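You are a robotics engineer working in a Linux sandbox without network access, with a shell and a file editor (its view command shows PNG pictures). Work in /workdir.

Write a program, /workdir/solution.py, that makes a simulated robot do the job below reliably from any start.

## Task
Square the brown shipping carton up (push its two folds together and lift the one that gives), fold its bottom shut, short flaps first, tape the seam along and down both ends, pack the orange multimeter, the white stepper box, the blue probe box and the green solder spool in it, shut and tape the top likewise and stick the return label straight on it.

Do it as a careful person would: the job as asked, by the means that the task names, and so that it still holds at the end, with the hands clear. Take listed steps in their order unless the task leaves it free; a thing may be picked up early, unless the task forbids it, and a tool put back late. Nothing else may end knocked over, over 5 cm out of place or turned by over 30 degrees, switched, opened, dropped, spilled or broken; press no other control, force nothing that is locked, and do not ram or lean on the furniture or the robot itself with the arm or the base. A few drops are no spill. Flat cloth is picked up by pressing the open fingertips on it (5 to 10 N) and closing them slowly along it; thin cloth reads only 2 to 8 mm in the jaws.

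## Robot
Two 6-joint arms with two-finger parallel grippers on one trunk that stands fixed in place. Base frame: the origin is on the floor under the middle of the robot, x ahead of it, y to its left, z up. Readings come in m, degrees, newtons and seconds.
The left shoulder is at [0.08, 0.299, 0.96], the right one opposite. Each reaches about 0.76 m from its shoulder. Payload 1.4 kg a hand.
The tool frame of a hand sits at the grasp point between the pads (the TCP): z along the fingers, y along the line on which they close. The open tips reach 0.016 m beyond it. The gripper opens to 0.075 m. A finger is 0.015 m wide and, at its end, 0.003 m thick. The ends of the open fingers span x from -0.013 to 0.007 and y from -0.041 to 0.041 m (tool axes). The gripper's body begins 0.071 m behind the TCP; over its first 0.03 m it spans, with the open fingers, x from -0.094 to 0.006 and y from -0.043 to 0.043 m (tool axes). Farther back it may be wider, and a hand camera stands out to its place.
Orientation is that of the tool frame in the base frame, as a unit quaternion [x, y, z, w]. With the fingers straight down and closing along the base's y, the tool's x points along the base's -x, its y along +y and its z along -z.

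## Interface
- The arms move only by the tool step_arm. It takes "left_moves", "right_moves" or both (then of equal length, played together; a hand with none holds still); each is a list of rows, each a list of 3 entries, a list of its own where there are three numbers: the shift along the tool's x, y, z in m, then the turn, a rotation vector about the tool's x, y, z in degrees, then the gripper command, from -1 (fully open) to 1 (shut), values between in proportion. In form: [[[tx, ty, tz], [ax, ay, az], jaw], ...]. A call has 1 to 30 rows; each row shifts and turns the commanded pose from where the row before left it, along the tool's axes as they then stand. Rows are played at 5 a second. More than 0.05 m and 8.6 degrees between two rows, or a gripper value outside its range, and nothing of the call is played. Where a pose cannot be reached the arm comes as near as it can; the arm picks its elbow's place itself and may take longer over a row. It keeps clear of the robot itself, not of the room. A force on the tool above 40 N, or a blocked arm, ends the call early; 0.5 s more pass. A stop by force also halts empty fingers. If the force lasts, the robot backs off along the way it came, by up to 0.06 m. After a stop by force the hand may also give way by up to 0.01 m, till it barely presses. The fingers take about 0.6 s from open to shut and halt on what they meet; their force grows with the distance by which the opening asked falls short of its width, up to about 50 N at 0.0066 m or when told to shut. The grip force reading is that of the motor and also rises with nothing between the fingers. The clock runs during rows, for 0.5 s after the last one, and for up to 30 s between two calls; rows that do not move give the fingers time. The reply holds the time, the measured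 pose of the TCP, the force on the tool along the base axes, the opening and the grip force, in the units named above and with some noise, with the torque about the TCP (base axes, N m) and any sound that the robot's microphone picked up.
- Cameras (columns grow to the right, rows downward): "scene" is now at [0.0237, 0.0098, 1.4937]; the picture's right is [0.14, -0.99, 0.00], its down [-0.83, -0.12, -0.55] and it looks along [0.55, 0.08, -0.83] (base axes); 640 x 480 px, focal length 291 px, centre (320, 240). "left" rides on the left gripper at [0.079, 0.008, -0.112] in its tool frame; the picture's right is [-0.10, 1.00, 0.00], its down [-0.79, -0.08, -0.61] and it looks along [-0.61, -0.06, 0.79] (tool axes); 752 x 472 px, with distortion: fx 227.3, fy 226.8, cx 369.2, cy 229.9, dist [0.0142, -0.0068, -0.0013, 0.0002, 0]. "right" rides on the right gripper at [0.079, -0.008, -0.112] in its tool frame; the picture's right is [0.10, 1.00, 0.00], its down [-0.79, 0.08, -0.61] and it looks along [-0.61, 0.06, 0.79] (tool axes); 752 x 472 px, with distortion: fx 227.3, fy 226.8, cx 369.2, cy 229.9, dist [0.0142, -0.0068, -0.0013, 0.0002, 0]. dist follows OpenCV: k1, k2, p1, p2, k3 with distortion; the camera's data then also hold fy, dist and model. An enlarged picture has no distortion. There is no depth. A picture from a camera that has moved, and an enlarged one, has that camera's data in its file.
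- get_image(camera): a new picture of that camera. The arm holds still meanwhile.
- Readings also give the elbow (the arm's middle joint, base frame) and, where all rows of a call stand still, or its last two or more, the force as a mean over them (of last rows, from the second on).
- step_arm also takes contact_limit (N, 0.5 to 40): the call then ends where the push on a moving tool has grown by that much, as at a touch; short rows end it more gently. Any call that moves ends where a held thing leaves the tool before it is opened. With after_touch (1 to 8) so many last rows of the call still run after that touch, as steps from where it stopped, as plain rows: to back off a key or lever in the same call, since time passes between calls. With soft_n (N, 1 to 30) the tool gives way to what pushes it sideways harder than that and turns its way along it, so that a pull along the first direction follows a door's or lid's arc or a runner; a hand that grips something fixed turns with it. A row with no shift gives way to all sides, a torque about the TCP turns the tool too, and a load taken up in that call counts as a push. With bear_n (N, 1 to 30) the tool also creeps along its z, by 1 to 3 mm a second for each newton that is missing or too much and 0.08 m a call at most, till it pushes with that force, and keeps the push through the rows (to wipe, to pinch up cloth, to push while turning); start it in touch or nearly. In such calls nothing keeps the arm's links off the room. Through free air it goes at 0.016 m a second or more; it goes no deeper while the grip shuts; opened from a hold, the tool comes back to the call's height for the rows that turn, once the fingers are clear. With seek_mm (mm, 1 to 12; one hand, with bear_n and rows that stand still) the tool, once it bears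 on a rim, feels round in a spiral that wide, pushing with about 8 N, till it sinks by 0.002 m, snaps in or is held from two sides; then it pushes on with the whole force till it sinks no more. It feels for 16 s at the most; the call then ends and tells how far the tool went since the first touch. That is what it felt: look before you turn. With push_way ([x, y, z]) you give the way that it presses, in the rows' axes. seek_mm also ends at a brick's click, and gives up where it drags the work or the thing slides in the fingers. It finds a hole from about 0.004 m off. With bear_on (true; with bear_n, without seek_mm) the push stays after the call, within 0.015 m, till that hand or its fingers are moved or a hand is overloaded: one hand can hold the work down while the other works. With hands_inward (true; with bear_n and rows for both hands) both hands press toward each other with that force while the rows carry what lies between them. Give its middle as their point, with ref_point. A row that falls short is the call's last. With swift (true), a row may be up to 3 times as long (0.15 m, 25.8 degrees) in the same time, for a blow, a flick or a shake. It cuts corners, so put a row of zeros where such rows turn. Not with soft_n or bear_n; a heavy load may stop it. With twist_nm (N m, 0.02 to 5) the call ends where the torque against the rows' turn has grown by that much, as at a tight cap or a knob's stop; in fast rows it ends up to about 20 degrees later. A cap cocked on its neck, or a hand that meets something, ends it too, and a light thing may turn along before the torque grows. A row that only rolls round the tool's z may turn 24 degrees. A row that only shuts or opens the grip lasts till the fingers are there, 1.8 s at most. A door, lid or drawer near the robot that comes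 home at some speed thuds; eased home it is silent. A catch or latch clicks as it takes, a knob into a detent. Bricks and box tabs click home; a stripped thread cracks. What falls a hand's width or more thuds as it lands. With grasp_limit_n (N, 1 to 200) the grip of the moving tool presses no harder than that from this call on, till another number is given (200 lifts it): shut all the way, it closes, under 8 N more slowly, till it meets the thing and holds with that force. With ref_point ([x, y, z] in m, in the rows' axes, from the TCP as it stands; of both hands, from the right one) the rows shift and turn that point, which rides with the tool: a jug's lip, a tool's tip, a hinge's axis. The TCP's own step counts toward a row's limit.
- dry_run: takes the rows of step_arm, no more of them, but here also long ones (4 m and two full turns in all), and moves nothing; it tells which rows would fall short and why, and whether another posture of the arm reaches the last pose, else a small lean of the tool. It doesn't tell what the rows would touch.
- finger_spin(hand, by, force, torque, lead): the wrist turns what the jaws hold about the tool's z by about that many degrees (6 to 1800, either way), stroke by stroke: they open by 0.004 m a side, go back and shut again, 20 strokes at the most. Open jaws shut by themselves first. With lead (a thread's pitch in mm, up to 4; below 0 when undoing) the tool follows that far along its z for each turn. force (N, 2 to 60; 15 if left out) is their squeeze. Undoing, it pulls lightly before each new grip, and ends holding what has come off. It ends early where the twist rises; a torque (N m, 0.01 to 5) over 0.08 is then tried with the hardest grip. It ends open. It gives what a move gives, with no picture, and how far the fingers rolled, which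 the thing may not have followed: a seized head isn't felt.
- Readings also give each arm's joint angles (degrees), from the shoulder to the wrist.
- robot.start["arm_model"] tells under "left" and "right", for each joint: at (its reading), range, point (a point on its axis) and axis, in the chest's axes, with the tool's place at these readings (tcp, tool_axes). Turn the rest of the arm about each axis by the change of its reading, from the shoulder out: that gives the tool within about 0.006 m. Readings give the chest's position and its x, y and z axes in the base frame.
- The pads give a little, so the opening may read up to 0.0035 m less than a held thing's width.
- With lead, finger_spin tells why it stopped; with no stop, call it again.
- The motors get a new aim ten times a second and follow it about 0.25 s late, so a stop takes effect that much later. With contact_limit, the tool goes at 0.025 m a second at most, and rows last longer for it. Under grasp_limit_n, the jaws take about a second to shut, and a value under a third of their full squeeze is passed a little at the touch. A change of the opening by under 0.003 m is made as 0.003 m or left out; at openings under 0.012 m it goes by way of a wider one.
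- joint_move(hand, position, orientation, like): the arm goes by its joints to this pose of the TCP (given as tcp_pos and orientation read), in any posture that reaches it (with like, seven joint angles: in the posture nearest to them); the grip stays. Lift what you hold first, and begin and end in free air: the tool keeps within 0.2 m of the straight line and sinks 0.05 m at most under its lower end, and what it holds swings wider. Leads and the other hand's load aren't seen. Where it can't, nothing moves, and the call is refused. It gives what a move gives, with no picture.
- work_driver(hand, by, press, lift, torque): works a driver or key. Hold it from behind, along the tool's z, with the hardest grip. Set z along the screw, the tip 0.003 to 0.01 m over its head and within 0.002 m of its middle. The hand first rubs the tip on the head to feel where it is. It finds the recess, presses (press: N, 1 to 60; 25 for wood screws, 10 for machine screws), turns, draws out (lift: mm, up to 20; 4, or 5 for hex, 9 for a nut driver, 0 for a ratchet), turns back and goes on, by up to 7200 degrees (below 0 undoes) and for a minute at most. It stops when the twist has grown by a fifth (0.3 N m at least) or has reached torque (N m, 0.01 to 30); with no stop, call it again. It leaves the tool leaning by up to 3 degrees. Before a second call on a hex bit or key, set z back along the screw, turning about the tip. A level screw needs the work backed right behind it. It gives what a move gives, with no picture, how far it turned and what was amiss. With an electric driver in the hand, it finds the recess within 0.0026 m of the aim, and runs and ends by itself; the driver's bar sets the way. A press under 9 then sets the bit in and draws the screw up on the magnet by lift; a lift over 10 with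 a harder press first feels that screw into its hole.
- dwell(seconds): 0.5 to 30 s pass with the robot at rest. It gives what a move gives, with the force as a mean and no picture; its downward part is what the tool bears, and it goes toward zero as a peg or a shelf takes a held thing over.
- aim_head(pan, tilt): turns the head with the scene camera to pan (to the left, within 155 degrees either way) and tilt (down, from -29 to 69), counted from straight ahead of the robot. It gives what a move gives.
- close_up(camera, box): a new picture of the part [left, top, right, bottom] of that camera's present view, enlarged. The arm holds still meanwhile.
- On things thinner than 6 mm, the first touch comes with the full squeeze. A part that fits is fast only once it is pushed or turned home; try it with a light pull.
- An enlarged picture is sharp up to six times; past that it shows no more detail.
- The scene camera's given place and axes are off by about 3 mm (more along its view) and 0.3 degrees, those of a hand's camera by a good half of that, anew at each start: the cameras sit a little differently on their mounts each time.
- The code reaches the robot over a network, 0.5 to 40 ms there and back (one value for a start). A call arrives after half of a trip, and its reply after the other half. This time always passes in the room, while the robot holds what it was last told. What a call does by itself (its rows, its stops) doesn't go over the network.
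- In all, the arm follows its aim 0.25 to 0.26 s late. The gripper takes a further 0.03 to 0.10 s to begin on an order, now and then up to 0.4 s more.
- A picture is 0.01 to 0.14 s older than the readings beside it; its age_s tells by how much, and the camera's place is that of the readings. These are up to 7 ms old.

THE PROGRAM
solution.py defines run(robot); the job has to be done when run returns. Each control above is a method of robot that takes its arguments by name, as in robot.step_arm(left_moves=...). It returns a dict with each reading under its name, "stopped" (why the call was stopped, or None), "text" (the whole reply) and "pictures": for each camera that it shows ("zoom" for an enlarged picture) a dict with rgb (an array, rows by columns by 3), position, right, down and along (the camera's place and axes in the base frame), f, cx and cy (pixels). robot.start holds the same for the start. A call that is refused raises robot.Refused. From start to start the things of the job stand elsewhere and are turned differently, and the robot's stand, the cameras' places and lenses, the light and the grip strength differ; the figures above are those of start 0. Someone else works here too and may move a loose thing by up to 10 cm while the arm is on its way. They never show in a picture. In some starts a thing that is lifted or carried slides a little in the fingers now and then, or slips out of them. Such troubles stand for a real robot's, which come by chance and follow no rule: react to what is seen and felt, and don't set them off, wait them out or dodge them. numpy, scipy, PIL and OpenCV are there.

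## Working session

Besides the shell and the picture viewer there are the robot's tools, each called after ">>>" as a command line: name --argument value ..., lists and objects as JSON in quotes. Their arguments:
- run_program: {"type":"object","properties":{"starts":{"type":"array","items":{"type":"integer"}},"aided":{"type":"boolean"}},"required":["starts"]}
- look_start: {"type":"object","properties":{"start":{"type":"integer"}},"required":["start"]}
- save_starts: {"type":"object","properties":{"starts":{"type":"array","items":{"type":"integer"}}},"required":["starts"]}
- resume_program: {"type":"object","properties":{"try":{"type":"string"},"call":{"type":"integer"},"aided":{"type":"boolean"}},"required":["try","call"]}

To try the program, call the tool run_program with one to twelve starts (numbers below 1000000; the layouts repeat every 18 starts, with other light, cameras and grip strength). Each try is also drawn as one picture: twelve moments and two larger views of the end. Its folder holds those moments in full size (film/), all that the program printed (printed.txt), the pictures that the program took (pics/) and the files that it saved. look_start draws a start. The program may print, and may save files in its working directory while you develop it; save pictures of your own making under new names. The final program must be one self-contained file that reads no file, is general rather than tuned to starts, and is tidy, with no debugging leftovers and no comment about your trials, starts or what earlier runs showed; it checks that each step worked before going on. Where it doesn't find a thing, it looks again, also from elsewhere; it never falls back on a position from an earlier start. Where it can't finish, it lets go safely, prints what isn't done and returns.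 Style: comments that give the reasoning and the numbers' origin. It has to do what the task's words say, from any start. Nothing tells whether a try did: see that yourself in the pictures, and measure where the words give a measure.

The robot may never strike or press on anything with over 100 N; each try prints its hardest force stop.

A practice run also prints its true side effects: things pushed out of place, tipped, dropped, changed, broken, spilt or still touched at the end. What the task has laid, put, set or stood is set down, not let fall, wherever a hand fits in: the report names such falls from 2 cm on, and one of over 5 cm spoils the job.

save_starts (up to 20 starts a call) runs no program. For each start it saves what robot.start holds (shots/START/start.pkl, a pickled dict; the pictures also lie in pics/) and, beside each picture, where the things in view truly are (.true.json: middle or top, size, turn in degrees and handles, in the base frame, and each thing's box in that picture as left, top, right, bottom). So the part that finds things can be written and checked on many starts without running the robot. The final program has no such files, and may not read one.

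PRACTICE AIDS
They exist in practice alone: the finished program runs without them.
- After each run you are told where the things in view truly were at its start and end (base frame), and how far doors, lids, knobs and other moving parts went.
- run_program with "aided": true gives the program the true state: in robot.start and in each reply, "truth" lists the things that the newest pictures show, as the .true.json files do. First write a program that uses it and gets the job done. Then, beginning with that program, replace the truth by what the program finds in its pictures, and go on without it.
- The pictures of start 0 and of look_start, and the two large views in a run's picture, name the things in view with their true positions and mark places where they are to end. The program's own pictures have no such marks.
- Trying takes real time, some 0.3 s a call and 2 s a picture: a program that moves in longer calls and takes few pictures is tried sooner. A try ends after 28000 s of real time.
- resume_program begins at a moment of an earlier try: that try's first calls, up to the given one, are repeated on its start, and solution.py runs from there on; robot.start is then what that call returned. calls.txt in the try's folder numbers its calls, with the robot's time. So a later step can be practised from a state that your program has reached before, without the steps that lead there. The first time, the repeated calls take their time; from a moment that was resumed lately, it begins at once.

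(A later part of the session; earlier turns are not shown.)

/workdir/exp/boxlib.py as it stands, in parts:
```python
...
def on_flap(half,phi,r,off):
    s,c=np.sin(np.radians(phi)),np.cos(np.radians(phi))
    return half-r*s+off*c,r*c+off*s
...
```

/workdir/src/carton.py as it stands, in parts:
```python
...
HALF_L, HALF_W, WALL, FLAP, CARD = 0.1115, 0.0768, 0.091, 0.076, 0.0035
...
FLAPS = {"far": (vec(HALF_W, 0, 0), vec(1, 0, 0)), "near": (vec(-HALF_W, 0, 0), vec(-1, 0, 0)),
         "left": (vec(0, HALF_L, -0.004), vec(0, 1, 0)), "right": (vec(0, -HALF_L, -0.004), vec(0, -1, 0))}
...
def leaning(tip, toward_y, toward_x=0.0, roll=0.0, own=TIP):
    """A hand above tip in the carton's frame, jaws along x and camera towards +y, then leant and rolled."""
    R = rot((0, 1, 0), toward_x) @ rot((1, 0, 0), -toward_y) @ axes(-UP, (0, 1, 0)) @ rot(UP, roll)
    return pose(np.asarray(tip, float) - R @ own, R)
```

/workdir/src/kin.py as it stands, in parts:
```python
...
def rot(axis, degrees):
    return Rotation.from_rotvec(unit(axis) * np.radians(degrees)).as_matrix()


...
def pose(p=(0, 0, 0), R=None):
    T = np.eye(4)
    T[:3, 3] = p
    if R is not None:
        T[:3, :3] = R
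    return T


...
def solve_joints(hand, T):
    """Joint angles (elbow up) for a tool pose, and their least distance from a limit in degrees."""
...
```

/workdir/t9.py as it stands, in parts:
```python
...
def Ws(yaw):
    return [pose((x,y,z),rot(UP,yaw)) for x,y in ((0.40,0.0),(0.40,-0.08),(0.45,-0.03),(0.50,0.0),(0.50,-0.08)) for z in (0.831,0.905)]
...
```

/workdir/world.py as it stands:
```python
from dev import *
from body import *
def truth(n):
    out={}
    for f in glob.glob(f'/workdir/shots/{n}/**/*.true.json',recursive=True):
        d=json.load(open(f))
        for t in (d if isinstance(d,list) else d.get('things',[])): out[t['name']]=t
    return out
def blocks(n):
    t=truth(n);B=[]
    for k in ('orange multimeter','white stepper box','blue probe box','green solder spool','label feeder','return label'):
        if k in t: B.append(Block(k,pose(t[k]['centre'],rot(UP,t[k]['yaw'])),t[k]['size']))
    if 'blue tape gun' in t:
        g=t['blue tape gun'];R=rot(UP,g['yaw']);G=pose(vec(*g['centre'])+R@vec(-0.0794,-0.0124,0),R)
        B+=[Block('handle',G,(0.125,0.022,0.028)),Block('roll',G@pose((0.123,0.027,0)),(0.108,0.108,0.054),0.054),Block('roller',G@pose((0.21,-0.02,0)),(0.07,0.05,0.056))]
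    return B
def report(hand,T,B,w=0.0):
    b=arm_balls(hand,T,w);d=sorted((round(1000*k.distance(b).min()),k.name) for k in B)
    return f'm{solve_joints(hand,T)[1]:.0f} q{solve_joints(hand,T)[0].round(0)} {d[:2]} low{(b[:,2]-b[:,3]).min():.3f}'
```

```bash
cd /workdir && cat exp/boxlib.py exp/e13.py exp/e15.py exp/e17.py exp/e20.py exp/e21.py exp/sqlib.py
```

```text
HALF_L,HALF_W,WALL=0.1135,0.0785,0.091
def frame(x,y,yaw): return pose((x,y,0.738),rot(UP,yaw))
def clasp(hand,centre,pitch,lean=45,out=0.0):
    """tool pose in the box's frame: open fingertips on the end wall, camera towards the box"""
    s=SIDE[hand]
    R=rot((0,1,0),pitch)@axes((np.cos(np.radians(lean)),-s*np.sin(np.radians(lean)),0),(0,-s,0))
    return pose(vec(centre[0],s*(HALF_L+out),centre[1])-R@vec(0.004,0,0.015),R)
def tbox(g):
    g.look('scene');T={k[len('brown shipping carton '):] or 'front wall':t for k,t in g.robot.truth.items() if t['n']==g.robot.n and k.startswith('brown')}
    return T
def tlog(g,label=''):
    T=tbox(g);f=T.get('front wall')
    log(label,g.robot.n,f and (f['centre'],f['yaw'],f['tilt']),' '.join(''.join(w[0] if w!='back' else 'k' for w in k.split())+f"={t['now']:.0f}" for k,t in T.items() if 'now' in t and abs(t['now'])>1))
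    return T
def quarter(g,W0,W1,h0,h1,at,p0=22,lean=48,width=0.05,F=6):
    """h0,h1: height of the walls' centre before and after; at: contact (x,z) from that centre"""
    own={h:clasp(h,at,p0,lean) for h in HANDS}
    C0,C1=W0@pose((0,0,h0)),W1@pose((0,0,h1))
    off=lambda C,d:{h:C@clasp(h,at,p0,lean,d) for h in HANDS}
    for h in HANDS:
        g.arm[h].push_at=TIP
        g.swing(h,pose((0,0,0.12))@off(C0,0.04)[h])
    g.move({h:pose((0,0,0.03))@T for h,T in off(C0,0.03).items()},{h:jaw_for(width) for h in HANDS})
    g.reach(off(C0,0.015))
    sq=lambda C,F:{h:-SIDE[h]*F*C[:3,1] for h in HANDS}
    g.move(off(C0,0),speed=0.004);g.move({h:[T]*4 for h,T in off(C0,0).items()},push=sq(C0,F));show(g,'clasped');tlog(g)
    path=[]
    for s in np.linspace(0,1,13):
        C=blend(C0,C1,s);a=np.radians(90*s)
        C[2,3]+=0.012+0.055*np.sin(2*a)**0.7 if 0<s<1 else 0.012
        path.append(C@pose((0,0,0),rot((0,1,0),90*s)))
    log('margin',[round(min(g.arm[h].margin(C@own[h]) for h in HANDS)) for C in path])
    g.move({h:[C@own[h] for C in path[:7]] for h in HANDS},speed=0.01,turn=4);show(g,'mid');tlog(g);snap(g,f'{g.robot.n}',C0[:3,3],140)
    g.move({h:[C@own[h] for C in path[7:]] for h in HANDS},speed=0.01,turn=4,push=sq(C1,F));show(g,'turned');tlog(g)
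    C=C1@pose((0,0,-0.002),rot((0,1,0),90))
    g.move({h:[C@own[h]]*2 for h in HANDS},speed=0.004);show(g,'down');tlog(g);snap(g,f'{g.robot.n}',C0[:3,3],140)
    g.move({h:[C@own[h]]*4 for h in HANDS},push=sq(C1,0))
    g.move(off(C,0.025),speed=0.008);tlog(g,'free')
    g.move({h:pose((0,0,0.12))@T for h,T in off(C,0.05).items()})
def flap_pinch(hand,lean=30,y0=0.0,depth=0.025,back=0.0,side=1):
    """tool pose in the lying box's frame: jaws astride the upper long flap's near edge"""
    s=SIDE[hand]
    R=axes((np.cos(np.radians(lean)),-s*np.sin(np.radians(lean)),0),(0,-s*side,0))
    return pose(vec(-0.122+depth,y0,0.0768)-(0.016+back)*R[:,2],R)
def about_y(T,deg,at=None):
    at=T[:3,3] if at is None else at
    return pose(at,rot((0,1,0),deg))@pose(-at)@T
def raise_up(g,W0,W1,h1,e0=20,e1=0,lean=50):
    C0=W0@pose((0,0,0.0785));h='right'
    P=lambda e,back=0: about_y(flap_pinch(h,lean,0.0,0.028,back,-1),e,vec(-0.11,0,0.0768))
    g.swing(h,pose((-0.03,0,0.08))@C0@P(e0,0.04))
    g.move({h:pose((-0.03,0,0))@C0@P(e0,0.04)},{h:jaw_for(0.05)});g.reach({h:C0@P(e0)},speed=0.015);tlog(g,'in');snap(g,f'{g.robot.n}',C0[:3,3],130)
    g.move({h:[pose((0,0,0.004))@C0@P(e0)]*3},{h:jaw_for(0.012)})
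    log('w',g.grip(h,SHUT),g.grip(h,SHUT));tlog(g,'shut')
    C1=W1@pose((0,0,h1));path=[]
    for s in np.linspace(0,1,10):
        C=blend(C0,C1,min(1,s*1.3));a=np.radians(90*s)
        C[2,3]=0.738+max(0.122*np.sin(a)*h1/0.122+0.0785*np.cos(a),0)+0.035*np.sin(np.pi*s)**0.6
        path.append(C@pose((0,0,0),rot((0,1,0),90*s))@P(e0+(e1-e0)*s))
    log([round(g.arm[h].margin(T)) for T in path])
    for k in (0,3,6):
        g.move({h:path[k+1:k+4]},speed=0.012,turn=4);show(g,'p',[h]);tlog(g);snap(g,f'{g.robot.n}',C0[:3,3]+0.05*UP,130)
    g.grip(h,jaw_for(0.03));tlog(g,'open')
    g.move({h:pose((0,0,0.06))@g.goal(h)},speed=0.015);tlog(g,'free')
def sidew(hand,tip,lean,pitch=90):
    s=SIDE[hand]
    R=rot((0,1,0),pitch)@axes((np.cos(np.radians(lean)),-s*np.sin(np.radians(lean)),0),(0,s,0))
    return pose(vec(*tip)-R@vec(0,0,0.016),R)
def on_flap(half,phi,r,off):
    s,c=np.sin(np.radians(phi)),np.cos(np.radians(phi))
    return half-r*s+off*c,r*c+off*s
def fold_short(g,W,z0,upto=135):
    def P(h,phi,off=0.008):
        a,z=on_flap(0.11,phi,0.058,off);return W@sidew(h,(0,SIDE[h]*a,z0+0.087+z),32,85)
    log([[round(g.arm[h].margin(P(h,a))) for a in (0,45,90,135)] for h in HANDS])
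    for h in HANDS: g.swing(h,pose((0,0,0.04))@P(h,0,0.035))
    g.reach({h:P(h,0,0.025) for h in HANDS},{h:SHUT for h in HANDS})
    for seq in ((0,15,30,45),(60,75,90),(105,120),(upto,)):
        g.move({h:[P(h,a) for a in seq] for h in HANDS},speed=0.008);show(g,seq[-1]);tlog(g)
    snap(g,f'{g.robot.n}',W[:3,3]+0.15*UP,130)
    g.move({h:[P(h,a) for a in (110,90,70)]+[pose((0,SIDE[h]*0.05,0.07))@P(h,70)] for h in HANDS},speed=0.015);tlog(g,'released')
def fold_long(g,W,z0,upto=92):
    def P(h,phi,off=0.008):
        a,z=on_flap(0.075,phi,0.058,off);return W@sidew(h,(-SIDE[h]*a,SIDE[h]*0.012,z0+0.091+z),48,85)
    log([[round(g.arm[h].margin(P(h,a))) for a in (0,45,90)] for h in HANDS])
    g.move({h:pose((0,SIDE[h]*0.03,0.05))@P(h,0,0.035) for h in HANDS})
    g.reach({h:P(h,0,0.03) for h in HANDS})
    for seq in ((0,15,30,45),(60,75),(upto,)):
        g.move({h:[P(h,a) for a in seq] for h in HANDS},speed=0.008);show(g,seq[-1]);tlog(g)
    snap(g,f'{g.robot.n}',W[:3,3]+0.15*UP,130)
    g.move({h:[P(h,a) for a in (70,50,30,15)]+[pose((0,SIDE[h]*0.05,0.05))@P(h,15)] for h in HANDS},speed=0.015);tlog(g,'released')
def hold_flap(g,W,h,z0,far,y0):
    T=W@sidew(h,(far*0.0768,y0,z0+0.091+0.076-0.028),50,90)
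    g.swing(h,pose((0,0,0.07))@T);g.reach({h:T},{h:jaw_for(0.045)},speed=0.02);g.grip(h,SHUT);log('w',g.grip(h,SHUT))
def let_go(g,h):
    g.grip(h,jaw_for(0.035));g.move({h:pose((0,0,0.07))@g.goal(h)},speed=0.02)
def other(h): return 'left' if h=='right' else 'right'
def fold_one(g,W,h,z0,far,skew,upto=145,F=4.2):
    o=other(h)
    def P(phi,off=0.008):
        a,z=on_flap(0.11,phi,0.063,off);x=far*np.interp(phi,(55,110),(0.05,0.015))
        return W@sidew(h,(x,SIDE[h]*a+skew,z0+0.087+z),np.interp(phi,(90,140),(32,26)),90-8*far)
    f=lambda phi:W[:3,:3]@vec(0,-SIDE[h]*np.cos(np.radians(phi)),-np.sin(np.radians(phi)))*F*min(1,phi/12)
    g.swing(h,pose((0,0,0.04))@P(0,0.035))
    g.reach({h:P(0,0.025)},{h:SHUT})
    for seq in ((0,7,15),(22,30),(45,),(60,75),(90,),(105,120),(135,),(upto,)):
        g.move({h:[P(a) for a in seq],o:[g.goal(o)]*len(seq)},speed=0.008,push={h:[f(a) for a in seq],o:[-f(a)*vec(1,1,0) for a in seq]});show(g,seq[-1],[h]);tlog(g)
    snap(g,f'{g.robot.n}',W[:3,3]+0.15*UP,130)
    g.move({h:[P(a) for a in (120,100,80)],o:[g.goal(o)]*3},speed=0.015,push={h:vec(0,0,0),o:vec(0,0,0)})
    g.move({h:pose((0,SIDE[h]*0.05,0.08))@P(80)});tlog(g,'released')
def true_box(g):
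    """standing box's frame from the truth, in calibrated coordinates"""
    T=tbox(g);f=T['front wall'];yaw=wrap(f['yaw']+90,180)
    c=np.array(f['centre'])+rot(UP,f['yaw']+90)@vec(0.0768,0,0)
    return frame(c[0]-0.005,c[1],yaw)
def over_fold(g,W,h,z0,far,upto=172,F=4.0):
    o=other(h)
    def P(phi,off=0.005):
        a,z=on_flap(0.1115,phi,0.06,off)
        return W@sidew(h,(far*0.0,SIDE[h]*a,z0+0.087+z),np.interp(phi,(90,140,170),(32,22,3)),90)
    f=lambda phi:W[:3,:3]@vec(0,-SIDE[h]*np.cos(np.radians(phi)),-np.sin(np.radians(phi)))*F*np.clip((phi-80)/70,0,1)
    log('margins',[round(g.arm[h].margin(P(a))) for a in (70,120,150,172)])
    g.swing(h,pose((0,0,0.06))@P(70));g.reach({h:P(70)},{h:SHUT})
    for seq in ((90,105,120,135),(150,),(160,),(upto,)):
        g.move({h:[P(a) for a in seq],o:[g.goal(o)]*len(seq)},speed=0.008,push={h:[f(a) for a in seq],o:[-f(a)*vec(1,1,0) for a in seq]});show(g,seq[-1],[h]);tlog(g)
    snap(g,f'{g.robot.n}',W[:3,3]+0.15*UP,130)
    seq=(160,145,120,100,80)
    g.move({h:[P(a) for a in seq],o:[g.goal(o)]*5},speed=0.015,push={h:[f(a) for a in seq],o:[-f(a)*vec(1,1,0) for a in seq]})
    g.move({h:pose((0,SIDE[h]*0.05,0.1))@P(80)});tlog(g,'released')
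def fold_long2(g,W,z0,seqs,F=4.5):
    def P(h,phi,off=0.008):
        a,z=on_flap(0.075,phi,0.06,np.interp(phi,(0,90),(off,0.004)));return W@sidew(h,(SIDE[h]*a,SIDE[h]*0.008,z0+0.091+z),50,90)
    f=lambda h,phi:W[:3,:3]@vec(-SIDE[h]*np.cos(np.radians(phi)),0,-np.sin(np.radians(phi)))*F*min(1,phi/15)
    log([[round(g.arm[h].margin(P(h,a))) for a in (0,45,90)] for h in HANDS])
    for h in HANDS: g.swing(h,pose((0,SIDE[h]*0.02,0.05))@P(h,0,0.035))
    g.reach({h:P(h,0,0.03) for h in HANDS},{h:SHUT for h in HANDS})
    for seq in seqs:
        g.move({h:[P(h,a) for a in seq] for h in HANDS},speed=0.008,push={h:[f(h,a) for a in seq] for h in HANDS});show(g,seq[-1]);T=tlog(g)
        if seq[-1] in (45,90): snap(g,f'{g.robot.n}',W[:3,3]+0.18*UP,110)
        if max(t['now'] for k,t in T.items() if k in ('front bottom flap','back bottom flap'))<seq[-1]-28: return False
    g.move({h:[P(h,a) for a in (70,50,35)] for h in HANDS},speed=0.015,push={h:vec(0,0,0) for h in HANDS})
    g.move({h:pose((0,SIDE[h]*0.05,0.05))@P(h,20) for h in HANDS});tlog(g,'released')
    return True
def corner(h,far,z0,phi,lean=62,y0=0.072,r=0.04):
    """pinch on a long flap's end, in the box's frame, with the flap folded by phi"""
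    return pose((far*0.0768,0,z0+0.091),rot((0,1,0),-far*phi))@sidew(h,(0,SIDE[h]*y0,r),lean,90)
def flaps(g):
    T=tbox(g);return {k:t['now'] for k,t in T.items() if 'now' in t}
def need(ok,what):
    if not ok: log('FAILED',what);raise Failed(what)
def pinch(g,W,h,far,z0,lean=55,y0=0.07,r=0.04):
    T=W@corner(h,far,z0,0,lean,y0,r);off=pose(W[:3,:3]@vec(0,SIDE[h]*0.05,0.03))@T
    log('pinch margin',round(g.arm[h].margin(T)),round(g.arm[h].margin(pose((0,0,0.04))@off)))
    g.swing(h,pose((0,0,0.04))@off);g.reach({h:[off,T]},{h:jaw_for(0.04)},speed=0.02);g.grip(h,SHUT);w=g.grip(h,SHUT);log('w',w)
    need(w>0.0015,'pinch')
def push_near(g,W,h,z0,y,upto=92):
    o=other(h)
    def P(phi,off=0.004):
        a,z=on_flap(0.0768,phi,0.06,off);return W@tool((-a,y,z0+0.091+z),(0.55,-SIDE[h]*0.45,-0.75),(-1,0,-0.3))
    f=lambda phi:W[:3,:3]@vec(np.cos(np.radians(phi)),0,-np.sin(np.radians(phi)))*np.interp(phi,(0,15,30,60,90),(0,7,8,5,4))
    log('margins',[round(g.arm[h].margin(P(a))) for a in (0,45,90)])
    g.swing(h,pose((-0.02,0,0.05))@P(0,0.03));g.reach({h:P(0,0.02)},{h:SHUT})
    for seq in ((0,7,15),(22,30),(45,),(60,),(75,),(upto,)):
        g.move({h:[P(a) for a in seq],o:[g.goal(o)]*len(seq)},speed=0.008,push={h:[f(a) for a in seq],o:[-f(a)*vec(1,1,0) for a in seq]});show(g,seq[-1]);tlog(g)
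    snap(g,f'{g.robot.n}',W[:3,3]+0.18*UP,120)
    g.move({h:[P(a) for a in (70,50,35)],o:[g.goal(o)]*3},speed=0.015,push={h:vec(0,0,0),o:vec(0,0,0)})
    g.move({h:pose((-0.03,SIDE[h]*0.05,0.06))@P(35)});tlog(g,'released')
def roll_far(g,W,h,z0,lean=55,y0=0.07,r=0.04,upto=72):
    P=lambda a:W@corner(h,1,z0,a,lean,y0,r)
    log('margins',[round(g.arm[h].margin(P(a))) for a in (0,45,upto)])
    g.move({h:[P(0)]*2},push={h:-6*UP})
    for seq in ((8,15),(22,30),(45,),(60,),(upto,)):
        g.move({h:[P(a) for a in seq]},speed=0.008,turn=4,push={h:-np.interp(seq[-1],(30,70),(6,4))*UP});show(g,seq[-1],[h]);tlog(g)
    snap(g,f'{g.robot.n}',W[:3,3]+0.18*UP,120)
    g.move({h:[P(a) for a in (55,38)]},speed=0.012,push={h:vec(0,0,0)})
    g.grip(h,jaw_for(0.02));g.move({h:pose(W[:3,:3]@vec(0,SIDE[h]*0.06,0.01))@P(38)},speed=0.015);g.move({h:pose((0,0,0.06))@g.goal(h)});tlog(g,'released')
def run(robot):
    g,st=restore(robot,'008_start0','cal')
    Cc=vec(0.47,0.0,0.80);Z=vec(0,0,0)
    wr=0.013;x=0.482
    ol=(0.005,-0.003,0.016);orr=(0.005,wr/2+0.003,0.016)
    L=lambda y,z,ll=30: finger((x,y,z+0.003),-ll,30,ol)
    R=lambda y,z: finger((x,y,z),30,30,orr)
    g.arm['right'].push_at=vec(*orr)
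    g.swing('left',L(0.25,0.85));g.swing('right',R(-0.145,0.85))
    yl,yr,zr=0.234,-0.1335,0.738+0.0095
    g.reach({'left':L(yl+0.012,0.755),'right':R(yr-0.01,zr+0.02)},{'left':SHUT,'right':jaw_for(wr)})
    g.reach({'left':L(yl+0.008,0.742),'right':R(yr-0.008,zr+0.004)})
    g.move({'left':[L(yl+0.008,0.738)]*3,'right':[R(yr-0.008,zr)]*3},push={'left':vec(0,0,-2),'right':vec(0,0,-2)})
    g.move({'left':L(yl,0.738),'right':R(yr,zr)},speed=0.003,push={'left':vec(0,-3,-2),'right':vec(0,3,-2)})
    for F,z in ((8,0),(8,0.012),(12,0.012),(15,0.012),(17,0.012)):
        ok=g.move({'left':[L(yl,0.738)]*4,'right':[R(yr,zr+z)]*4},push={'left':vec(0,-F,-6),'right':vec(0,F,0 if z else -2)})
        if F<15: continue
        g.look('scene')
        if g.robot.truth['brown shipping carton left wall']['now']>5: break
    angles(g)
    yl=apply(g.at('left'),ol)[1]-0.001;B=yl-0.2085
    log('yl',yl,apply(g.at('right'),orr))
    def stage(a,F,B,Lp=None,r=0.15,down=0,ld=-6):
        s,c=np.sin(np.radians(a)),np.cos(np.radians(a))
        p={'right':[R(B-r*c,0.7415+r*s)]*2}
        if Lp is not None: p['left']=[Lp]*2
        d=unit((0,0.22+0.15*c,-0.15*s))
        g.move(p,push={'left':vec(0,-F*d[1]*0.7,ld),'right':F*d-down*UP},speed=0.008)
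        g.look('scene');T=g.robot.truth;C=T['brown shipping carton']
        log(a,g.robot.n,'l',apply(g.at('left'),ol),'r',apply(g.at('right'),orr),T.get('brown shipping carton left wall',{}).get('now'),C['centre'],C['yaw'],C['tilt'])
    for a,F in ((12,16),(20,13),(30,9),(45,7),(60,5),(75,4),(90,4)): stage(a,F,B,L(yl,0.738))
    snap(g,'1',Cc,130)
    checkpoint('sq90',g,st)
    stage(90,3,B,L(yl+0.003,0.738),ld=0);stage(90,3,B,L(yl+0.002,0.75),ld=0)
    stage(90,3,B-0.11,L(yl-0.11,0.75),ld=0);snap(g,'2',Cc,130);B-=0.11
    stage(92,2,B,down=5)
    g.move({'left':[L(yl-0.09,0.77),L(0.22,0.87,30)]},push={'left':Z});g.look('scene');angles(g)
    for a in (105,120,135,145): stage(a,2,B,down=4)
    snap(g,'4',Cc,130)
    for a in (130,115,100,85,70): stage(a,0,B)
    snap(g,'5',Cc,130)
    g.robot.dwell(seconds=20);g.look('scene');angles(g)
    checkpoint('sq',g,st)
def run(robot):
    g,st=restore(robot,'028_start0','sq')
    g.move({'right':pose((0,-0.03,0.08))@g.goal('right')});g.swing('left',parked('left'))
    raise_up(g,frame(0.496,0.016,1),frame(0.43,0.03,0),0.122)
    g.swing('right',parked('right'))
    snap(g,'z',vec(0.45,0,0.85),130)
    checkpoint('up',g,st)
def run(robot):
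    g,st=restore(robot,'032_start0','up')
    W=frame(0.430,0.0275,0)
    hold_flap(g,W,'right',0.076,1,-0.035)
    fold_one(g,W,'left',0.076,1,-0.008)
    W=frame(0.430,0.017,0)
    hold_flap(g,W,'left',0.076,-1,0.035);let_go(g,'right')
    fold_one(g,W,'right',0.076,-1,0)
    let_go(g,'left')
    snap(g,f'{g.robot.n}',W[:3,3]+0.15*UP,130);tlog(g)
    checkpoint('short',g,st)
def run(robot):
    g,st=restore(robot,'035_start0','short')
    W=true_box(g)
    hold_flap(g,W,'right',0.076,1,-0.035)
    over_fold(g,W,'left',0.076,1)
    W=true_box(g)
    hold_flap(g,W,'left',0.076,-1,0.035);let_go(g,'right')
    over_fold(g,W,'right',0.076,-1)
    W=true_box(g);W1=frame(0.46,0.02,20);own=inv(W)@g.goal('left')
    g.move({'left':[pose((0,0,0.012))@W@own,pose((0,0,0.012))@W1@own,W1@own]},speed=0.008,turn=3);g.settle('left');tlog(g,'turned')
    let_go(g,'left')
    checkpoint('over',g,st)
    W=true_box(g)
    fold_long2(g,W,0.076,((0,7,15),(22,30),(45,),(60,),(75,),(90,),(95,)))
    snap(g,f'{g.robot.n}',W[:3,3]+0.18*UP,110)
    checkpoint('long',g,st)
def run(robot):
    g,st=restore(robot,'038_start0','over')
    W=true_box(g)
    pinch(g,W,'left',1,0.076,75,0.082,0.035)
    push_near(g,W,'right',0.076,0.07)
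    g.swing('right',parked('right'))
    roll_far(g,W,'left',0.076,75,0.082,0.035,78)
    snap(g,f'{g.robot.n}',W[:3,3]+0.18*UP,110)
    checkpoint('long',g,st)
    f=flaps(g);need(min(f['front bottom flap'],f['back bottom flap'])>30,'long flaps')
    g.swing('left',parked('left'))
    G=pose((0.4247,-0.288,0.769),rot(UP,10))
    A=grasp(0,0.02,-1);B=grasp(15,0.04,1)
    take(g,G,A,4.0)
    G2=pose((0.36,-0.38,0.769),rot(UP,62))
    g.move({'right':raised(G2@A,0.06)},speed=0.02)
    put(g,G2,A)
    take(g,G2,B,4.0);g.move({'right':raised(G2@B,0.2)})
    W=true_box(g)
    P=lambda z:W@sidew('left',(0,0.06,0.076+0.093+z),50,90)
    g.swing('left',P(0.10));g.reach({'left':P(0.065)},{'left':OPEN})
    for z,F,w in ((0.04,2,0.075),(0.02,6,0.065),(0.005,9,0.055),(0.002,12,0.05)):
        g.move({'left':[P(z)]*2},{'left':jaw_for(w)},speed=0.008,push={'left':-F*UP});show(g,z,['left']);tlog(g)
    snap(g,f'{g.robot.n}',W[:3,3]+0.18*UP,110)
    checkpoint('held',g,st)
DOWN=axes((0,0,-1),(-1,0,0))
def finger(p,lean,tilt,own=(0,0,0.016),yaw=0):
    R=rot(UP,yaw)@rot((1,0,0),lean)@rot((0,1,0),-tilt)@DOWN
    return pose(np.asarray(p)-R@np.asarray(own),R)
```

```bash
cd /workdir && cat exp/e16.py; for r in 033 034 038 039; do d=$(ls -d runs/${r}_*); echo "== $d"; grep -v "^ *NOTE" $d/log.txt | cut -c1-170 | tail -22; done
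```

```text
def run(robot):
    g,st=restore(robot,'028_start0','sq')
    g.move({'right':pose((0,-0.03,0.08))@g.goal('right')})
    first=True
    for p0,lean,w,F in ((60,48,0.05,6),(60,48,0.0,6),(60,48,0.05,12),(22,48,0.05,12)):
        T=tbox(g);f,b=T['front wall'],T['back wall'];c=(vec(*f['centre'])+b['centre'])/2
        C0=frame(c[0]-0.005,c[1],f['yaw']+90)@pose((0,0,0.0785))
        off=lambda C,d:{h:C@clasp(h,(0,0.01),p0,lean,d) for h in HANDS}
        if first:
            for h in HANDS: g.arm[h].push_at=TIP;g.swing(h,pose((0,0,0.12))@off(C0,0.04)[h])
        first=False
        g.move({h:pose((0,0,0.03))@T for h,T in off(C0,0.03).items()},{h:jaw_for(w) for h in HANDS})
        g.reach(off(C0,0.015))
        sq=lambda C,F:{h:-SIDE[h]*F*C[:3,1] for h in HANDS}
        g.move(off(C0,0),speed=0.004);g.move({h:[T]*4 for h,T in off(C0,0).items()},push=sq(C0,F));log((p0,lean,w,F));tlog(g)
        C=pose((0,0,0.03))@C0
        g.move(off(C,0),speed=0.006);log('  z',g.at('left')[2,3]-off(C0,0)['left'][2,3],g.at('right')[2,3]-off(C0,0)['right'][2,3]);tlog(g,'  lifted')
        g.robot.dwell(seconds=3);tlog(g,'  3s')
        g.move(off(C0,0),speed=0.006)
        g.move({h:[T]*4 for h,T in off(C0,0).items()},push=sq(C0,0));g.move(off(C0,0.03),speed=0.008)
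== runs/033_start0
[[31, 37, 47, 56], [31, 35, 44, 53]]
45 [165] l: p[0.4336 0.1236 0.9621] miss[ 4.8 12.9  0.9] F[0.7 2.7 5.6] w0.0 r: p[ 0.4253 -0.0701  0.9572] miss[ -3.5 -14.5  -4. ] F[-8.8 -6.7 -1.8] w0.0
 166 ([0.365, 0.046, 0.861], -71.0, 90) lbf=12 lw=54 fbf=-5 kbf=-4 kw=126 rbf=10 rw=54
90 [167] l: p[0.4351 0.0954 0.9275] miss[6.3 7.4 5. ] F[0.6 3.4 4.7] w0.0 r: p[ 0.4432 -0.0417  0.9428] miss[14.3 -8.7 20.3] F[ 1.5 -4.8  9. ] w0.0
 168 ([0.378, 0.065, 0.861], -57.0, 90) lbf=9 lw=19 fbf=-10 kbf=-5 kw=161 rbf=6 ftf=-2 rw=19
120 [169] l: p[0.4398 0.0972 0.9056] miss[11.   5.4 13.2] F[1.4 2.4 9. ] w0.0 r: p[ 0.4478 -0.0398  0.9211] miss[19.  -3.  28.7] F[ 0.1 -1.6 11.1] w0.0
 170 ([0.379, 0.071, 0.861], -55.0, 90) lbf=7 lw=13 fbf=-16 kbf=-6 kw=167 rbf=7 ftf=-4 rw=13
135 [171] l: p[0.4417 0.0972 0.8946] miss[12.9 -2.2 15.4] F[-0.2  1.6  8.4] w0.0 r: p[ 0.45   -0.0349  0.9167] miss[21.2  9.4 37.5] F[ 1.6 -0.7 15.7] w0.0
 172 ([0.384, 0.076, 0.861], -55.0, 89) lbf=8 lw=10 fbf=-18 kbf=-5 kw=170 rbf=6 ftf=-11 rw=10
released 175 ([0.362, 0.036, 0.861], -50.0, 90) lbf=2 lw=43 fbf=-5 kbf=-2 kw=137 rbf=1 rw=43
CHECKPOINT short call 176 t 168.2
[[51, 49, 48], [35, 48, 48]]
45 [182] l: p[0.3865 0.046  0.9749] miss[-2.9 -5.4 12.6] F[-8.9  3.1  3.8] w0.0 r: p[0.4734 0.0055 0.9668] miss[4.6 1.9 4.5] F[11.8  1.6  4.2] w0.0
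 183 ([0.43, 0.017, 0.861], -54.0, 90) lbf=2 lw=58 fbf=-3 kbf=-2 kw=122 rbf=1 rw=58
75 [184] l: p[0.3958 0.0415 0.9711] miss[-12.2  -9.9  32.7] F[-8.   3.9 14.8] w0.0 r: p[0.4767 0.0073 0.9687] miss[26.6  3.6 30.3] F[11.   2.4  4.1] w0.0
 185 ([0.437, 0.016, 0.861], -56.0, 90) lbf=2 lw=61 fbf=-4 kbf=-2 kw=119 rbf=1 ftf=-2 rw=61
92 [186] l: p[0.4047 0.034  0.966 ] miss[ -7.6 -17.4  44.4] F[-6.8  3.  17.6] w0.0 r: p[0.4852 0.0131 0.9707] miss[39.4  9.5 49. ] F[10.7  0.5  8.6] w0.0
 187 ([0.44, 0.017, 0.861], -56.0, 90) lbf=2 lw=61 fbf=1 kbf=-2 kw=119 rbf=1 ftf=-5 rw=61
released 190 ([0.436, 0.021, 0.861], -60.0, 90) lbf=2 lw=61 fbf=-3 kbf=-2 kw=119 rbf=1 ftf=-1 rw=61
 194 ([0.436, 0.021, 0.861], -60.0, 90) 
CHECKPOINT long call 194 t 186.1
== runs/034_start0
130 [178] l: p[0.4606 0.1139 0.9055] miss[22.5 27.1 23.5] F[-0.2  8.2 14.7] w0.0
 179 ([0.364, -0.026, 0.861], -92.0, 90) kw=79 lbf=15 rw=101 lw=101
released 182 ([0.366, -0.036, 0.862], -91.0, 89) kw=73 lbf=3 rw=107 lw=107
w 0.0025
[18, 24, 28, 36]
15 [194] r: p[ 0.3784 -0.109   0.971 ] miss[ -3.5 -15.3  -3.5] F[-7.6 -6.1 -2.8] w0.0
 195 ([0.357, 0.003, 0.862], -90.0, 90) rbf=12 kw=93 lbf=3 rw=87 lw=87
30 [196] r: p[ 0.3767 -0.0979  0.9681] miss[ -5.2 -19.5  -2.3] F[-9.4 -8.1 -2. ] w0.0
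 197 ([0.358, 0.004, 0.862], -90.0, 90) rbf=22 kw=93 lbf=3 rw=87 lw=87
45 [198] r: p[ 0.3775 -0.0843  0.9609] miss[ -4.4 -19.6  -1.6] F[-0.1 -6.4  3.7] w0.0
 199 ([0.358, 0.004, 0.862], -90.0, 90) rbf=36 kw=93 lbf=3 rw=87 lw=87
75 [200] r: p[ 0.385  -0.0642  0.941 ] miss[-18.7 -18.6   3.3] F[-12.4  -8.3   1.6] w0.0
 201 ([0.361, 0.006, 0.863], -89.0, 90) kbf=-4 rbf=62 kw=95 lbf=3 rw=85 lw=85
90 [202] r: p[ 0.3918 -0.058   0.9299] miss[-22.8 -16.5   7.5] F[-14.4  -7.2   3. ] w0.0
 203 ([0.366, 0.008, 0.863], -88.0, 90) kbf=-3 rbf=76 fbf=-2 kw=93 lbf=3 rw=87 lw=87 ftf=-3
120 [204] r: p[ 0.4215 -0.0405  0.8998] miss[-0.4  5.   8.4] F[-0.4  1.3  5.7] w0.0
 205 ([0.365, 0.006, 0.863], -89.0, 90) kbf=-2 rbf=107 fbf=-2 kw=93 lbf=3 rw=87 lw=87
130 [206] r: p[ 0.425  -0.0416  0.8929] miss[ 3.2  8.7 10.9] F[0.3 1.6 6.1] w0.0
 207 ([0.364, 0.006, 0.863], -89.0, 90) kbf=-2 rbf=112 fbf=-2 kw=93 lbf=3 rw=87 lw=87
released 210 ([0.359, 0.005, 0.863], -90.0, 90) kbf=-2 rbf=58 fbf=-1 kw=92 lbf=3 rw=88 lw=88
 214 ([0.359, 0.006, 0.861], -90.0, 90) kbf=-2 rbf=58 fbf=-1 kw=92 lbf=3 rw=88 lw=88
CHECKPOINT short call 214 t 202.1
== runs/038_start0
172 [242] l: p[0.4243 0.1213 0.8586] miss[-3.2  0.7  0.4] F[-7.4  3.2 -0.5] w0.0
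 243 ([0.352, 0.027, 0.861], -92.0, 90) rbf=81 lbf=172 rw=87 lw=87 kw=93
released 247 ([0.352, 0.027, 0.861], -92.0, 90) rbf=81 lbf=98 rw=87 lw=87 kw=93
w 0.0027
margins [36, 41, 37, 28]
135 [260] r: p[ 0.4203 -0.052   0.8745] miss[-1.2 -1.8 -2.3] F[1.2 0.6 3.9] w0.0
 261 ([0.352, 0.027, 0.862], -92.0, 90) fbf=-1 rbf=142 lbf=95 rw=87 lw=87 kw=93
150 [262] r: p[ 0.42   -0.065   0.8641] miss[-1.1 -5.1 -2.9] F[-8.1 -3.6 -0.8] w0.0
 263 ([0.352, 0.027, 0.862], -92.0, 90) fbf=-1 rbf=159 lbf=95 rw=87 kw=93
160 [264] r: p[ 0.4184 -0.0736  0.8604] miss[-2.5 -6.3 -1.8] F[-7.4 -4.1 -1. ] w0.0
 265 ([0.352, 0.027, 0.862], -92.0, 90) fbf=-1 rbf=170 lbf=95 rw=87 lw=87 kw=93
172 [266] r: p[ 0.4176 -0.0744  0.8596] miss[-3.   3.1  1.4] F[-8.7 -3.4  0.7] w0.0
 267 ([0.352, 0.027, 0.862], -92.0, 90) fbf=-1 rbf=172 lbf=95 rw=87 lw=87 kw=93
released 271 ([0.352, 0.027, 0.862], -93.0, 90) fbf=-1 rbf=97 lbf=95 rw=87 lw=87 kw=93
turned 277 ([0.392, -0.002, 0.862], -69.0, 90) rbf=97 lbf=95 rw=87 lw=87 kw=93
CHECKPOINT over call 279 t 267.5
[[62, 60, 58], [-81, -33, 10]]
15 [287] l: p[0.4058 0.0289 0.9729] miss[15.2 10.9 -2.3] F[-8.4  3.6 -3. ] w0.0 r: p[0.5048 0.0242 0.9438] miss[-24.6  -3.8 -31.4] F[ 1.3 -0.9 -2.9] w0.0
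 288 ([0.419, 0.012, 0.861], -73.0, 90) rbf=97 lbf=95 rw=87 lw=87 kw=93
30 [289] l: p[0.4213 0.0364 0.9641] miss[15.9 12.6 -6.5] F[-7.8  3.2 -2.1] w0.0 r: p[0.5088 0.028  0.9575] miss[ -5.9   5.7 -13. ] F[-4.2 -2.3 -1.1] w0.0
 290 ([0.434, 0.021, 0.861], -76.0, 90) fbf=2 rbf=97 lbf=95 rw=87 lw=87 kw=93
CHECKPOINT long call 291 t 277.7
== runs/039_start0
 293 ([0.39, -0.012, 0.861], -64.0, 90) fbf=54 rbf=97 lbf=95 kbf=23 rw=87 lw=87 kw=93 ftf=2
75 [294] l: p[0.4912 0.0537 0.9554] miss[21.4  5.2 20.1] F[9.3 1.3 7.7] w0.0 r: p[ 0.4496 -0.0013  0.939 ] miss[-0.7  1.2  3.7] F[-10.4  -2.1   3.7] w0.0
 295 ([0.38, -0.016, 0.861], -64.0, 90) fbf=75 rbf=97 lbf=95 kbf=28 rw=87 lw=87 kw=93 ftf=9 ktf=-2
90 [296] l: p[0.4714 0.0449 0.9369] miss[ 4.6 -2.4 17.6] F[ 0.5  2.7 15.2] w0.0 r: p[ 0.4498 -0.0081  0.9054] miss[ -3.4  -6.8 -13.9] F[-3.7 -1.   2.2] w0.0
 297 ([0.356, -0.048, 0.861], -55.0, 90) fbf=36 rbf=97 lbf=95 kbf=19 rw=87 lw=87 kw=93
  STOPPED call 310 step_arm stopped in row 1 (right hand): the arm was blocked (forearm on something outside); the commanded pose is now the measured one
gripped [311] r: p[ 0.4934 -0.2852  0.8175] miss[1.9 0.4 1.3] F[-1.88 -0.12  1.2 ] w0.0
  STOPPED call 316 step_arm stopped in row 3 (right hand): the arm was blocked (forearm on something outside); the commanded pose is now the measured one
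  STOPPED call 318 step_arm stopped in row 4 (right hand): the arm was blocked (forearm on something outside); the commanded pose is now the measured one
  STOPPED call 320 step_arm stopped in row 1 (right hand): the arm was blocked (forearm on something outside); the commanded pose is now the measured one
  STOPPED call 324 step_arm stopped in row 3 (right hand): the force on the tool passed its limit at 52 N (the readings are from after the stop); the commanded pose is no
  STOPPED call 325 step_arm stopped in row 6 (right hand): the force on the tool passed its limit at 41 N (the readings are from after the stop); the commanded pose is no
gripped [327] r: p[ 0.4383 -0.3305  0.8545] miss[0.5 0.  0.2] F[-0.36  1.26  2.81] w0.0
0.04 [336] l: p[ 0.3183 -0.2965  0.9355] miss[ -1.7   4.1 -21.8] F[-0.1  3.5  1.2] w0.0604
 337 ([0.432, -0.313, 0.861], 128.0, 90) fbf=-4 rbf=98 lbf=76 kbf=4 rw=88 lw=88 kw=92 rtf=1 ktf=1
0.02 [338] l: p[ 0.3121 -0.2808  0.8848] miss[ -7.9  19.8 -52.5] F[  5.8 -11.2   1.1] w0.0604
 339 ([0.416, -0.296, 0.87], 130.0, 93) fbf=-4 rbf=130 lbf=76 kbf=4 rw=87 lw=87 kw=93 rtf=2
0.005 [340] l: p[ 0.304  -0.2657  0.8457] miss[-16.   34.8 -76.5] F[ 2.6 -9.2  1.2] w0.0604
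 341 ([0.4, -0.278, 0.872], 130.0, 94) fbf=-4 rbf=149 lbf=76 kbf=4 rw=87 lw=87 kw=93 rtf=2
0.002 [342] l: p[ 0.3002 -0.2566  0.8307] miss[-19.8  44.  -88.6] F[ 3.4 -9.7  0.2] w0.0604
 343 ([0.387, -0.265, 0.873], 130.0, 96) fbf=-4 rbf=150 lbf=76 rw=87 lw=87 kw=93 rtf=2
CHECKPOINT held call 344 t 336.4
```

```bash
cd /workdir && cat t9.py | head -50; cat src/calib.py | head -40; cat exp/gunlib.py exp/e25.py
```

```text
from world import *
from carton import *
import itertools
def ev(h,W,T,ang,w=0.0,skip=()):
    T=W@T;m=solve_joints(h,T)[1]
    if m<-5: return m,-1,''
    b=arm_balls(h,T,w);d=min((k.distance(b).min(),k.name) for k in carton_blocks(W,ang,skip))
    return m,d[0],d[1]
def Ws(yaw):
    return [pose((x,y,z),rot(UP,yaw)) for x,y in ((0.40,0.0),(0.40,-0.08),(0.45,-0.03),(0.50,0.0),(0.50,-0.08)) for z in (0.831,0.905)]
def best(h,W,f,ang,grid,w=0,skip=(),cap=0.008):
    r=[]
    for p in itertools.product(*grid):
        m,c,n=ev(h,W,f(*p),ang,w,skip);r.append((round(min(m,30,c/cap*30)),round(m),round(c*1000),p))
    return max(r)
UPR=dict(far=0,near=0,left=0,right=0)
if __name__=='__main__':
  for yaw in (45,55):
    print('yaw',yaw)
    for W in Ws(yaw):
        o=[]
        for a in (0,60,90,125):
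            o.append(best('right',W,lambda ly,lx:leaning(on_flap('right',a,0.06,0.006,0.015),ly,lx),UPR,(range(-20,50,10),range(-50,1,10)),skip=('right flap',))[1:])
        o.append(best('right',W,lambda ly,lx,y:leaning((-HALF_W,y,-0.008),ly,lx),dict(UPR,right=100),(range(-45,20,10),(0,),(-0.06,-0.07,-0.08)),w=0.004,skip=('near flap','right flap','near wall'),cap=0.003)[1:])
        print(W[:3,3].round(2),o)
from rig import *


def parked(hand):
    return pose((0.24, SIDE[hand] * 0.56, 1.06), axes((0.3, SIDE[hand] * 0.3, -1), (-1, 0, 0)))


# Left-hand poses (mirrored for the right) for the self-calibration: place of the TCP, point it aims at, roll.
# They spread each joint over the range that the job uses, and stay over 0.15 m above the table.
SURVEY = [((0.36, 0.38, 0.98), (0.55, 0.15, 0.74), -30), ((0.42, 0.28, 0.91), (0.48, 0.20, 0.74), 20),
          ((0.46, 0.22, 0.93), (0.50, -0.15, 0.80), -70), ((0.30, 0.22, 0.92), (0.62, 0.10, 0.76), 0),
          ((0.44, 0.08, 0.90), (0.48, 0.05, 0.74), -15), ((0.36, 0.05, 1.03), (0.60, 0.15, 0.76), 60),
          ((0.36, -0.06, 0.93), (0.52, -0.12, 0.74), 10), ((0.45, 0.0, 0.98), (0.62, -0.20, 0.80), -60),
          ((0.28, 0.12, 0.92), (0.48, 0.0, 0.74), 85), ((0.44, 0.16, 1.04), (0.72, 0.05, 0.88), 15)]
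# The gripper's own outline in its camera's picture.
OWN_GRIPPER = np.array([[150, 472], [160, 290], [275, 170], [335, 170], [335, 300], [405, 300], [405, 170], [465, 170], [585, 290], [595, 472]])


def features(cam, on_hand):
    grey = cv2.cvtColor(cam.rgb, cv2.COLOR_RGB2GRAY)
    mask = np.ones(grey.shape, np.uint8)
    if on_hand:
        cv2.fillPoly(mask, [OWN_GRIPPER], 0)
    else:
        grey = cv2.GaussianBlur(grey, (0, 0), 0.8)
    keys, descriptors = cv2.SIFT_create(1500, 3, 0.015, 10, 1.6, True).detectAndCompute(grey, mask)
    if len(keys) < 20:
        return None
    return cam.own_rays([k.pt for k in keys]), np.sqrt(descriptors / descriptors.sum(1, keepdims=True))


def match_features(found, first_hand):
    """Pairs of rays (picture, picture, ray, ray) that show the same point."""
    pairs = []
    for j in range(first_hand, len(found)):
        for i in range(j):
            if found[i] is None or found[j] is None:
                continue
            (rays_i, looks_i), (rays_j, looks_j) = found[i], found[j]
            distance = 2 - 2 * looks_i @ looks_j.T
ROLLER=vec(0.229,-0.033,0)
COM=vec(0.11,0.01,0)
def grasp(tau,u,side,w=-0.005):
    t=np.radians(tau)
    return pose((u,0,w),axes((np.sin(t),0,-np.cos(t)),(side,0,0)))
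def gun_at(p,d,psi):
    s,c=np.sin(np.radians(psi)),np.cos(np.radians(psi))
    u=-UP*c+d*s;v=-d*c-UP*s;R=np.column_stack([u,v,np.cross(u,v)])
    return pose(p-R@ROLLER,R)
def raised(T,h): return pose((0,0,h))@T
def take(g,G,gr,W):
    T=G@gr;a=g.arm['right']
    g.swing('right',raised(T,0.09));g.reach({'right':raised(T,0.04)},{'right':jaw_for(0.048)});g.reach({'right':T})
    g.grip('right',SHUT);g.grip('right',SHUT);show(g,'gripped',['right'])
    a.weight,a.weight_at=W,apply(inv(gr),COM)
    g.move({'right':raised(T,0.04)},speed=0.008)
def put(g,G,gr):
    T=G@gr;a=g.arm['right']
    g.reach({'right':raised(T,0.03)},speed=0.02);g.reach({'right':raised(T,0.002)},speed=0.008)
    a.weight=0;g.move({'right':[T]*3})
    g.grip('right',jaw_for(0.048));g.move({'right':raised(T,0.09)})
def felt(g,h):
    """force that the tool exerts at push_at, from the joints' deflection"""
    a=g.arm[h];q=a.joints_for(a.goal);miss=q-a.joints_for(g.at(h))
    J=np.array([joint_torques(h,q,a.push_at,e) for e in np.eye(3)]).T/STIFFNESS[:,None]
    return a.push+np.linalg.lstsq(J/DEAD_BAND[:,None],miss/DEAD_BAND,rcond=None)[0]
def run(robot):
    g,st=restore(robot,'042_start0','held');W=st['W']
    B=grasp(15,0.04,1);a=g.arm['right'];a.push_at=apply(inv(B),ROLLER);d=W[:3,1];top=0.169;R=0.012
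    T=lambda y,z,psi:gun_at(apply(W,(0,y,z)),d,psi)@B
    def rep(n,pic=True,half=50):
        r=apply(inv(W)@g.at('right')@inv(B),ROLLER);log(n,f'[{g.robot.n}] roller',r,'miss',((r-apply(inv(W)@g.goal('right')@inv(B),ROLLER))*1000).round(),'felt',(W[:3,:3].T@felt(g,'right')).round(1))
        if pic: snap(g,n,apply(W,r+vec(0,-0.01,0)),half)
    F=lambda y,z:{'right':d*y+UP*z}
    y0=-0.1115-R;p=5
    g.move({'right':T(y0-0.03,top-0.03,p)},speed=0.01)
    g.reach({'right':T(y0-0.008,top-0.04,p)});rep('00',False)
    g.move({'right':[T(y0,top-0.04,p)]*4},speed=0.004,push=F(4,0));rep('01')
    g.move({'right':[T(y0,top-0.02,p)]*2},speed=0.005);rep('02',False)
    g.move({'right':[T(y0,top-0.008,p)]*2},speed=0.005);rep('03',False)
    g.move({'right':[T(y0,top-0.008,p)]*2},speed=0.005,push=F(0,0));rep('04',False)
    g.move({'right':[T(y0,top+R+0.003,p)]*2},speed=0.005);rep('05',False)
    g.move({'right':[T(y0+0.022,top+R+0.002,p)]*2},speed=0.005);rep('06',False)
    g.move({'right':[T(y0+0.022,top+R-0.002,p)]*3},speed=0.005,push=F(0,-4));rep('07')
    g.move({'right':[T(-0.04,top+R-0.002,p)]*2},speed=0.005);rep('08',half=70);tlog(g)
    L=g.goal('left');g.move({'left':[pose((0,0,0.003))@L]*2},push={'left':vec(0,0,0)});g.move({'left':pose(0.03*d+0.03*UP)@L});tlog(g)
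    g.swing('left',parked('left'))
    g.move({'right':[T(0.10,top+R-0.002,-10)]*2},speed=0.008);rep('13',half=90);tlog(g)
    checkpoint('end',g,st)
```

```bash
cd /workdir && cat > t10.py <<'E'
from t9 import *
def corner(a,lean,y=0.082,r=0.035,name='far'):
    F=pose(FLAPS[name][0],rot((0,1,0),-a*FLAPS[name][1][0]))
    return F@leaning((0,y,r),lean)
for yaw in (0,15,30,45,55):
    print('yaw',yaw)
    for W in Ws(yaw):
        m=lambda h,T:round(solve_joints(h,W@T)[1])
        print(W[:3,3].round(2),'hold R',m('right',leaning((HALF_W,-0.035,0.048),-50,0,180)),
          'pushL',[m('left',leaning(on_flap('left',a,0.06,0.006,0.055),32,lx)) for a,lx in((0,-10),(120,-20))],
          'pushR',[m('right',leaning(on_flap('right',a,0.06,0.006,0.055),-32,lx,180)) for a,lx in((0,-10),(120,-20))],
          'bridge',m('right',leaning((-0.028,0.05,0),-40)),
          'corner',[[m('left',corner(a,l)) for a in (0,45,75)] for l in (60,75)])
E
PYTHONPATH=src python3 t10.py
```

```text
Traceback (most recent call last):
  File "/workdir/t10.py", line 1, in <module>
    from t9 import *
  File "/workdir/t9.py", line 1, in <module>
    from world import *
  File "/workdir/world.py", line 1, in <module>
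    from dev import *
  File "/workdir/dev.py", line 3, in <module>
    from kin import *
  File "/workdir/src/kin.py", line 2, in <module>
    import cv2
ModuleNotFoundError: No module named 'cv2'
```

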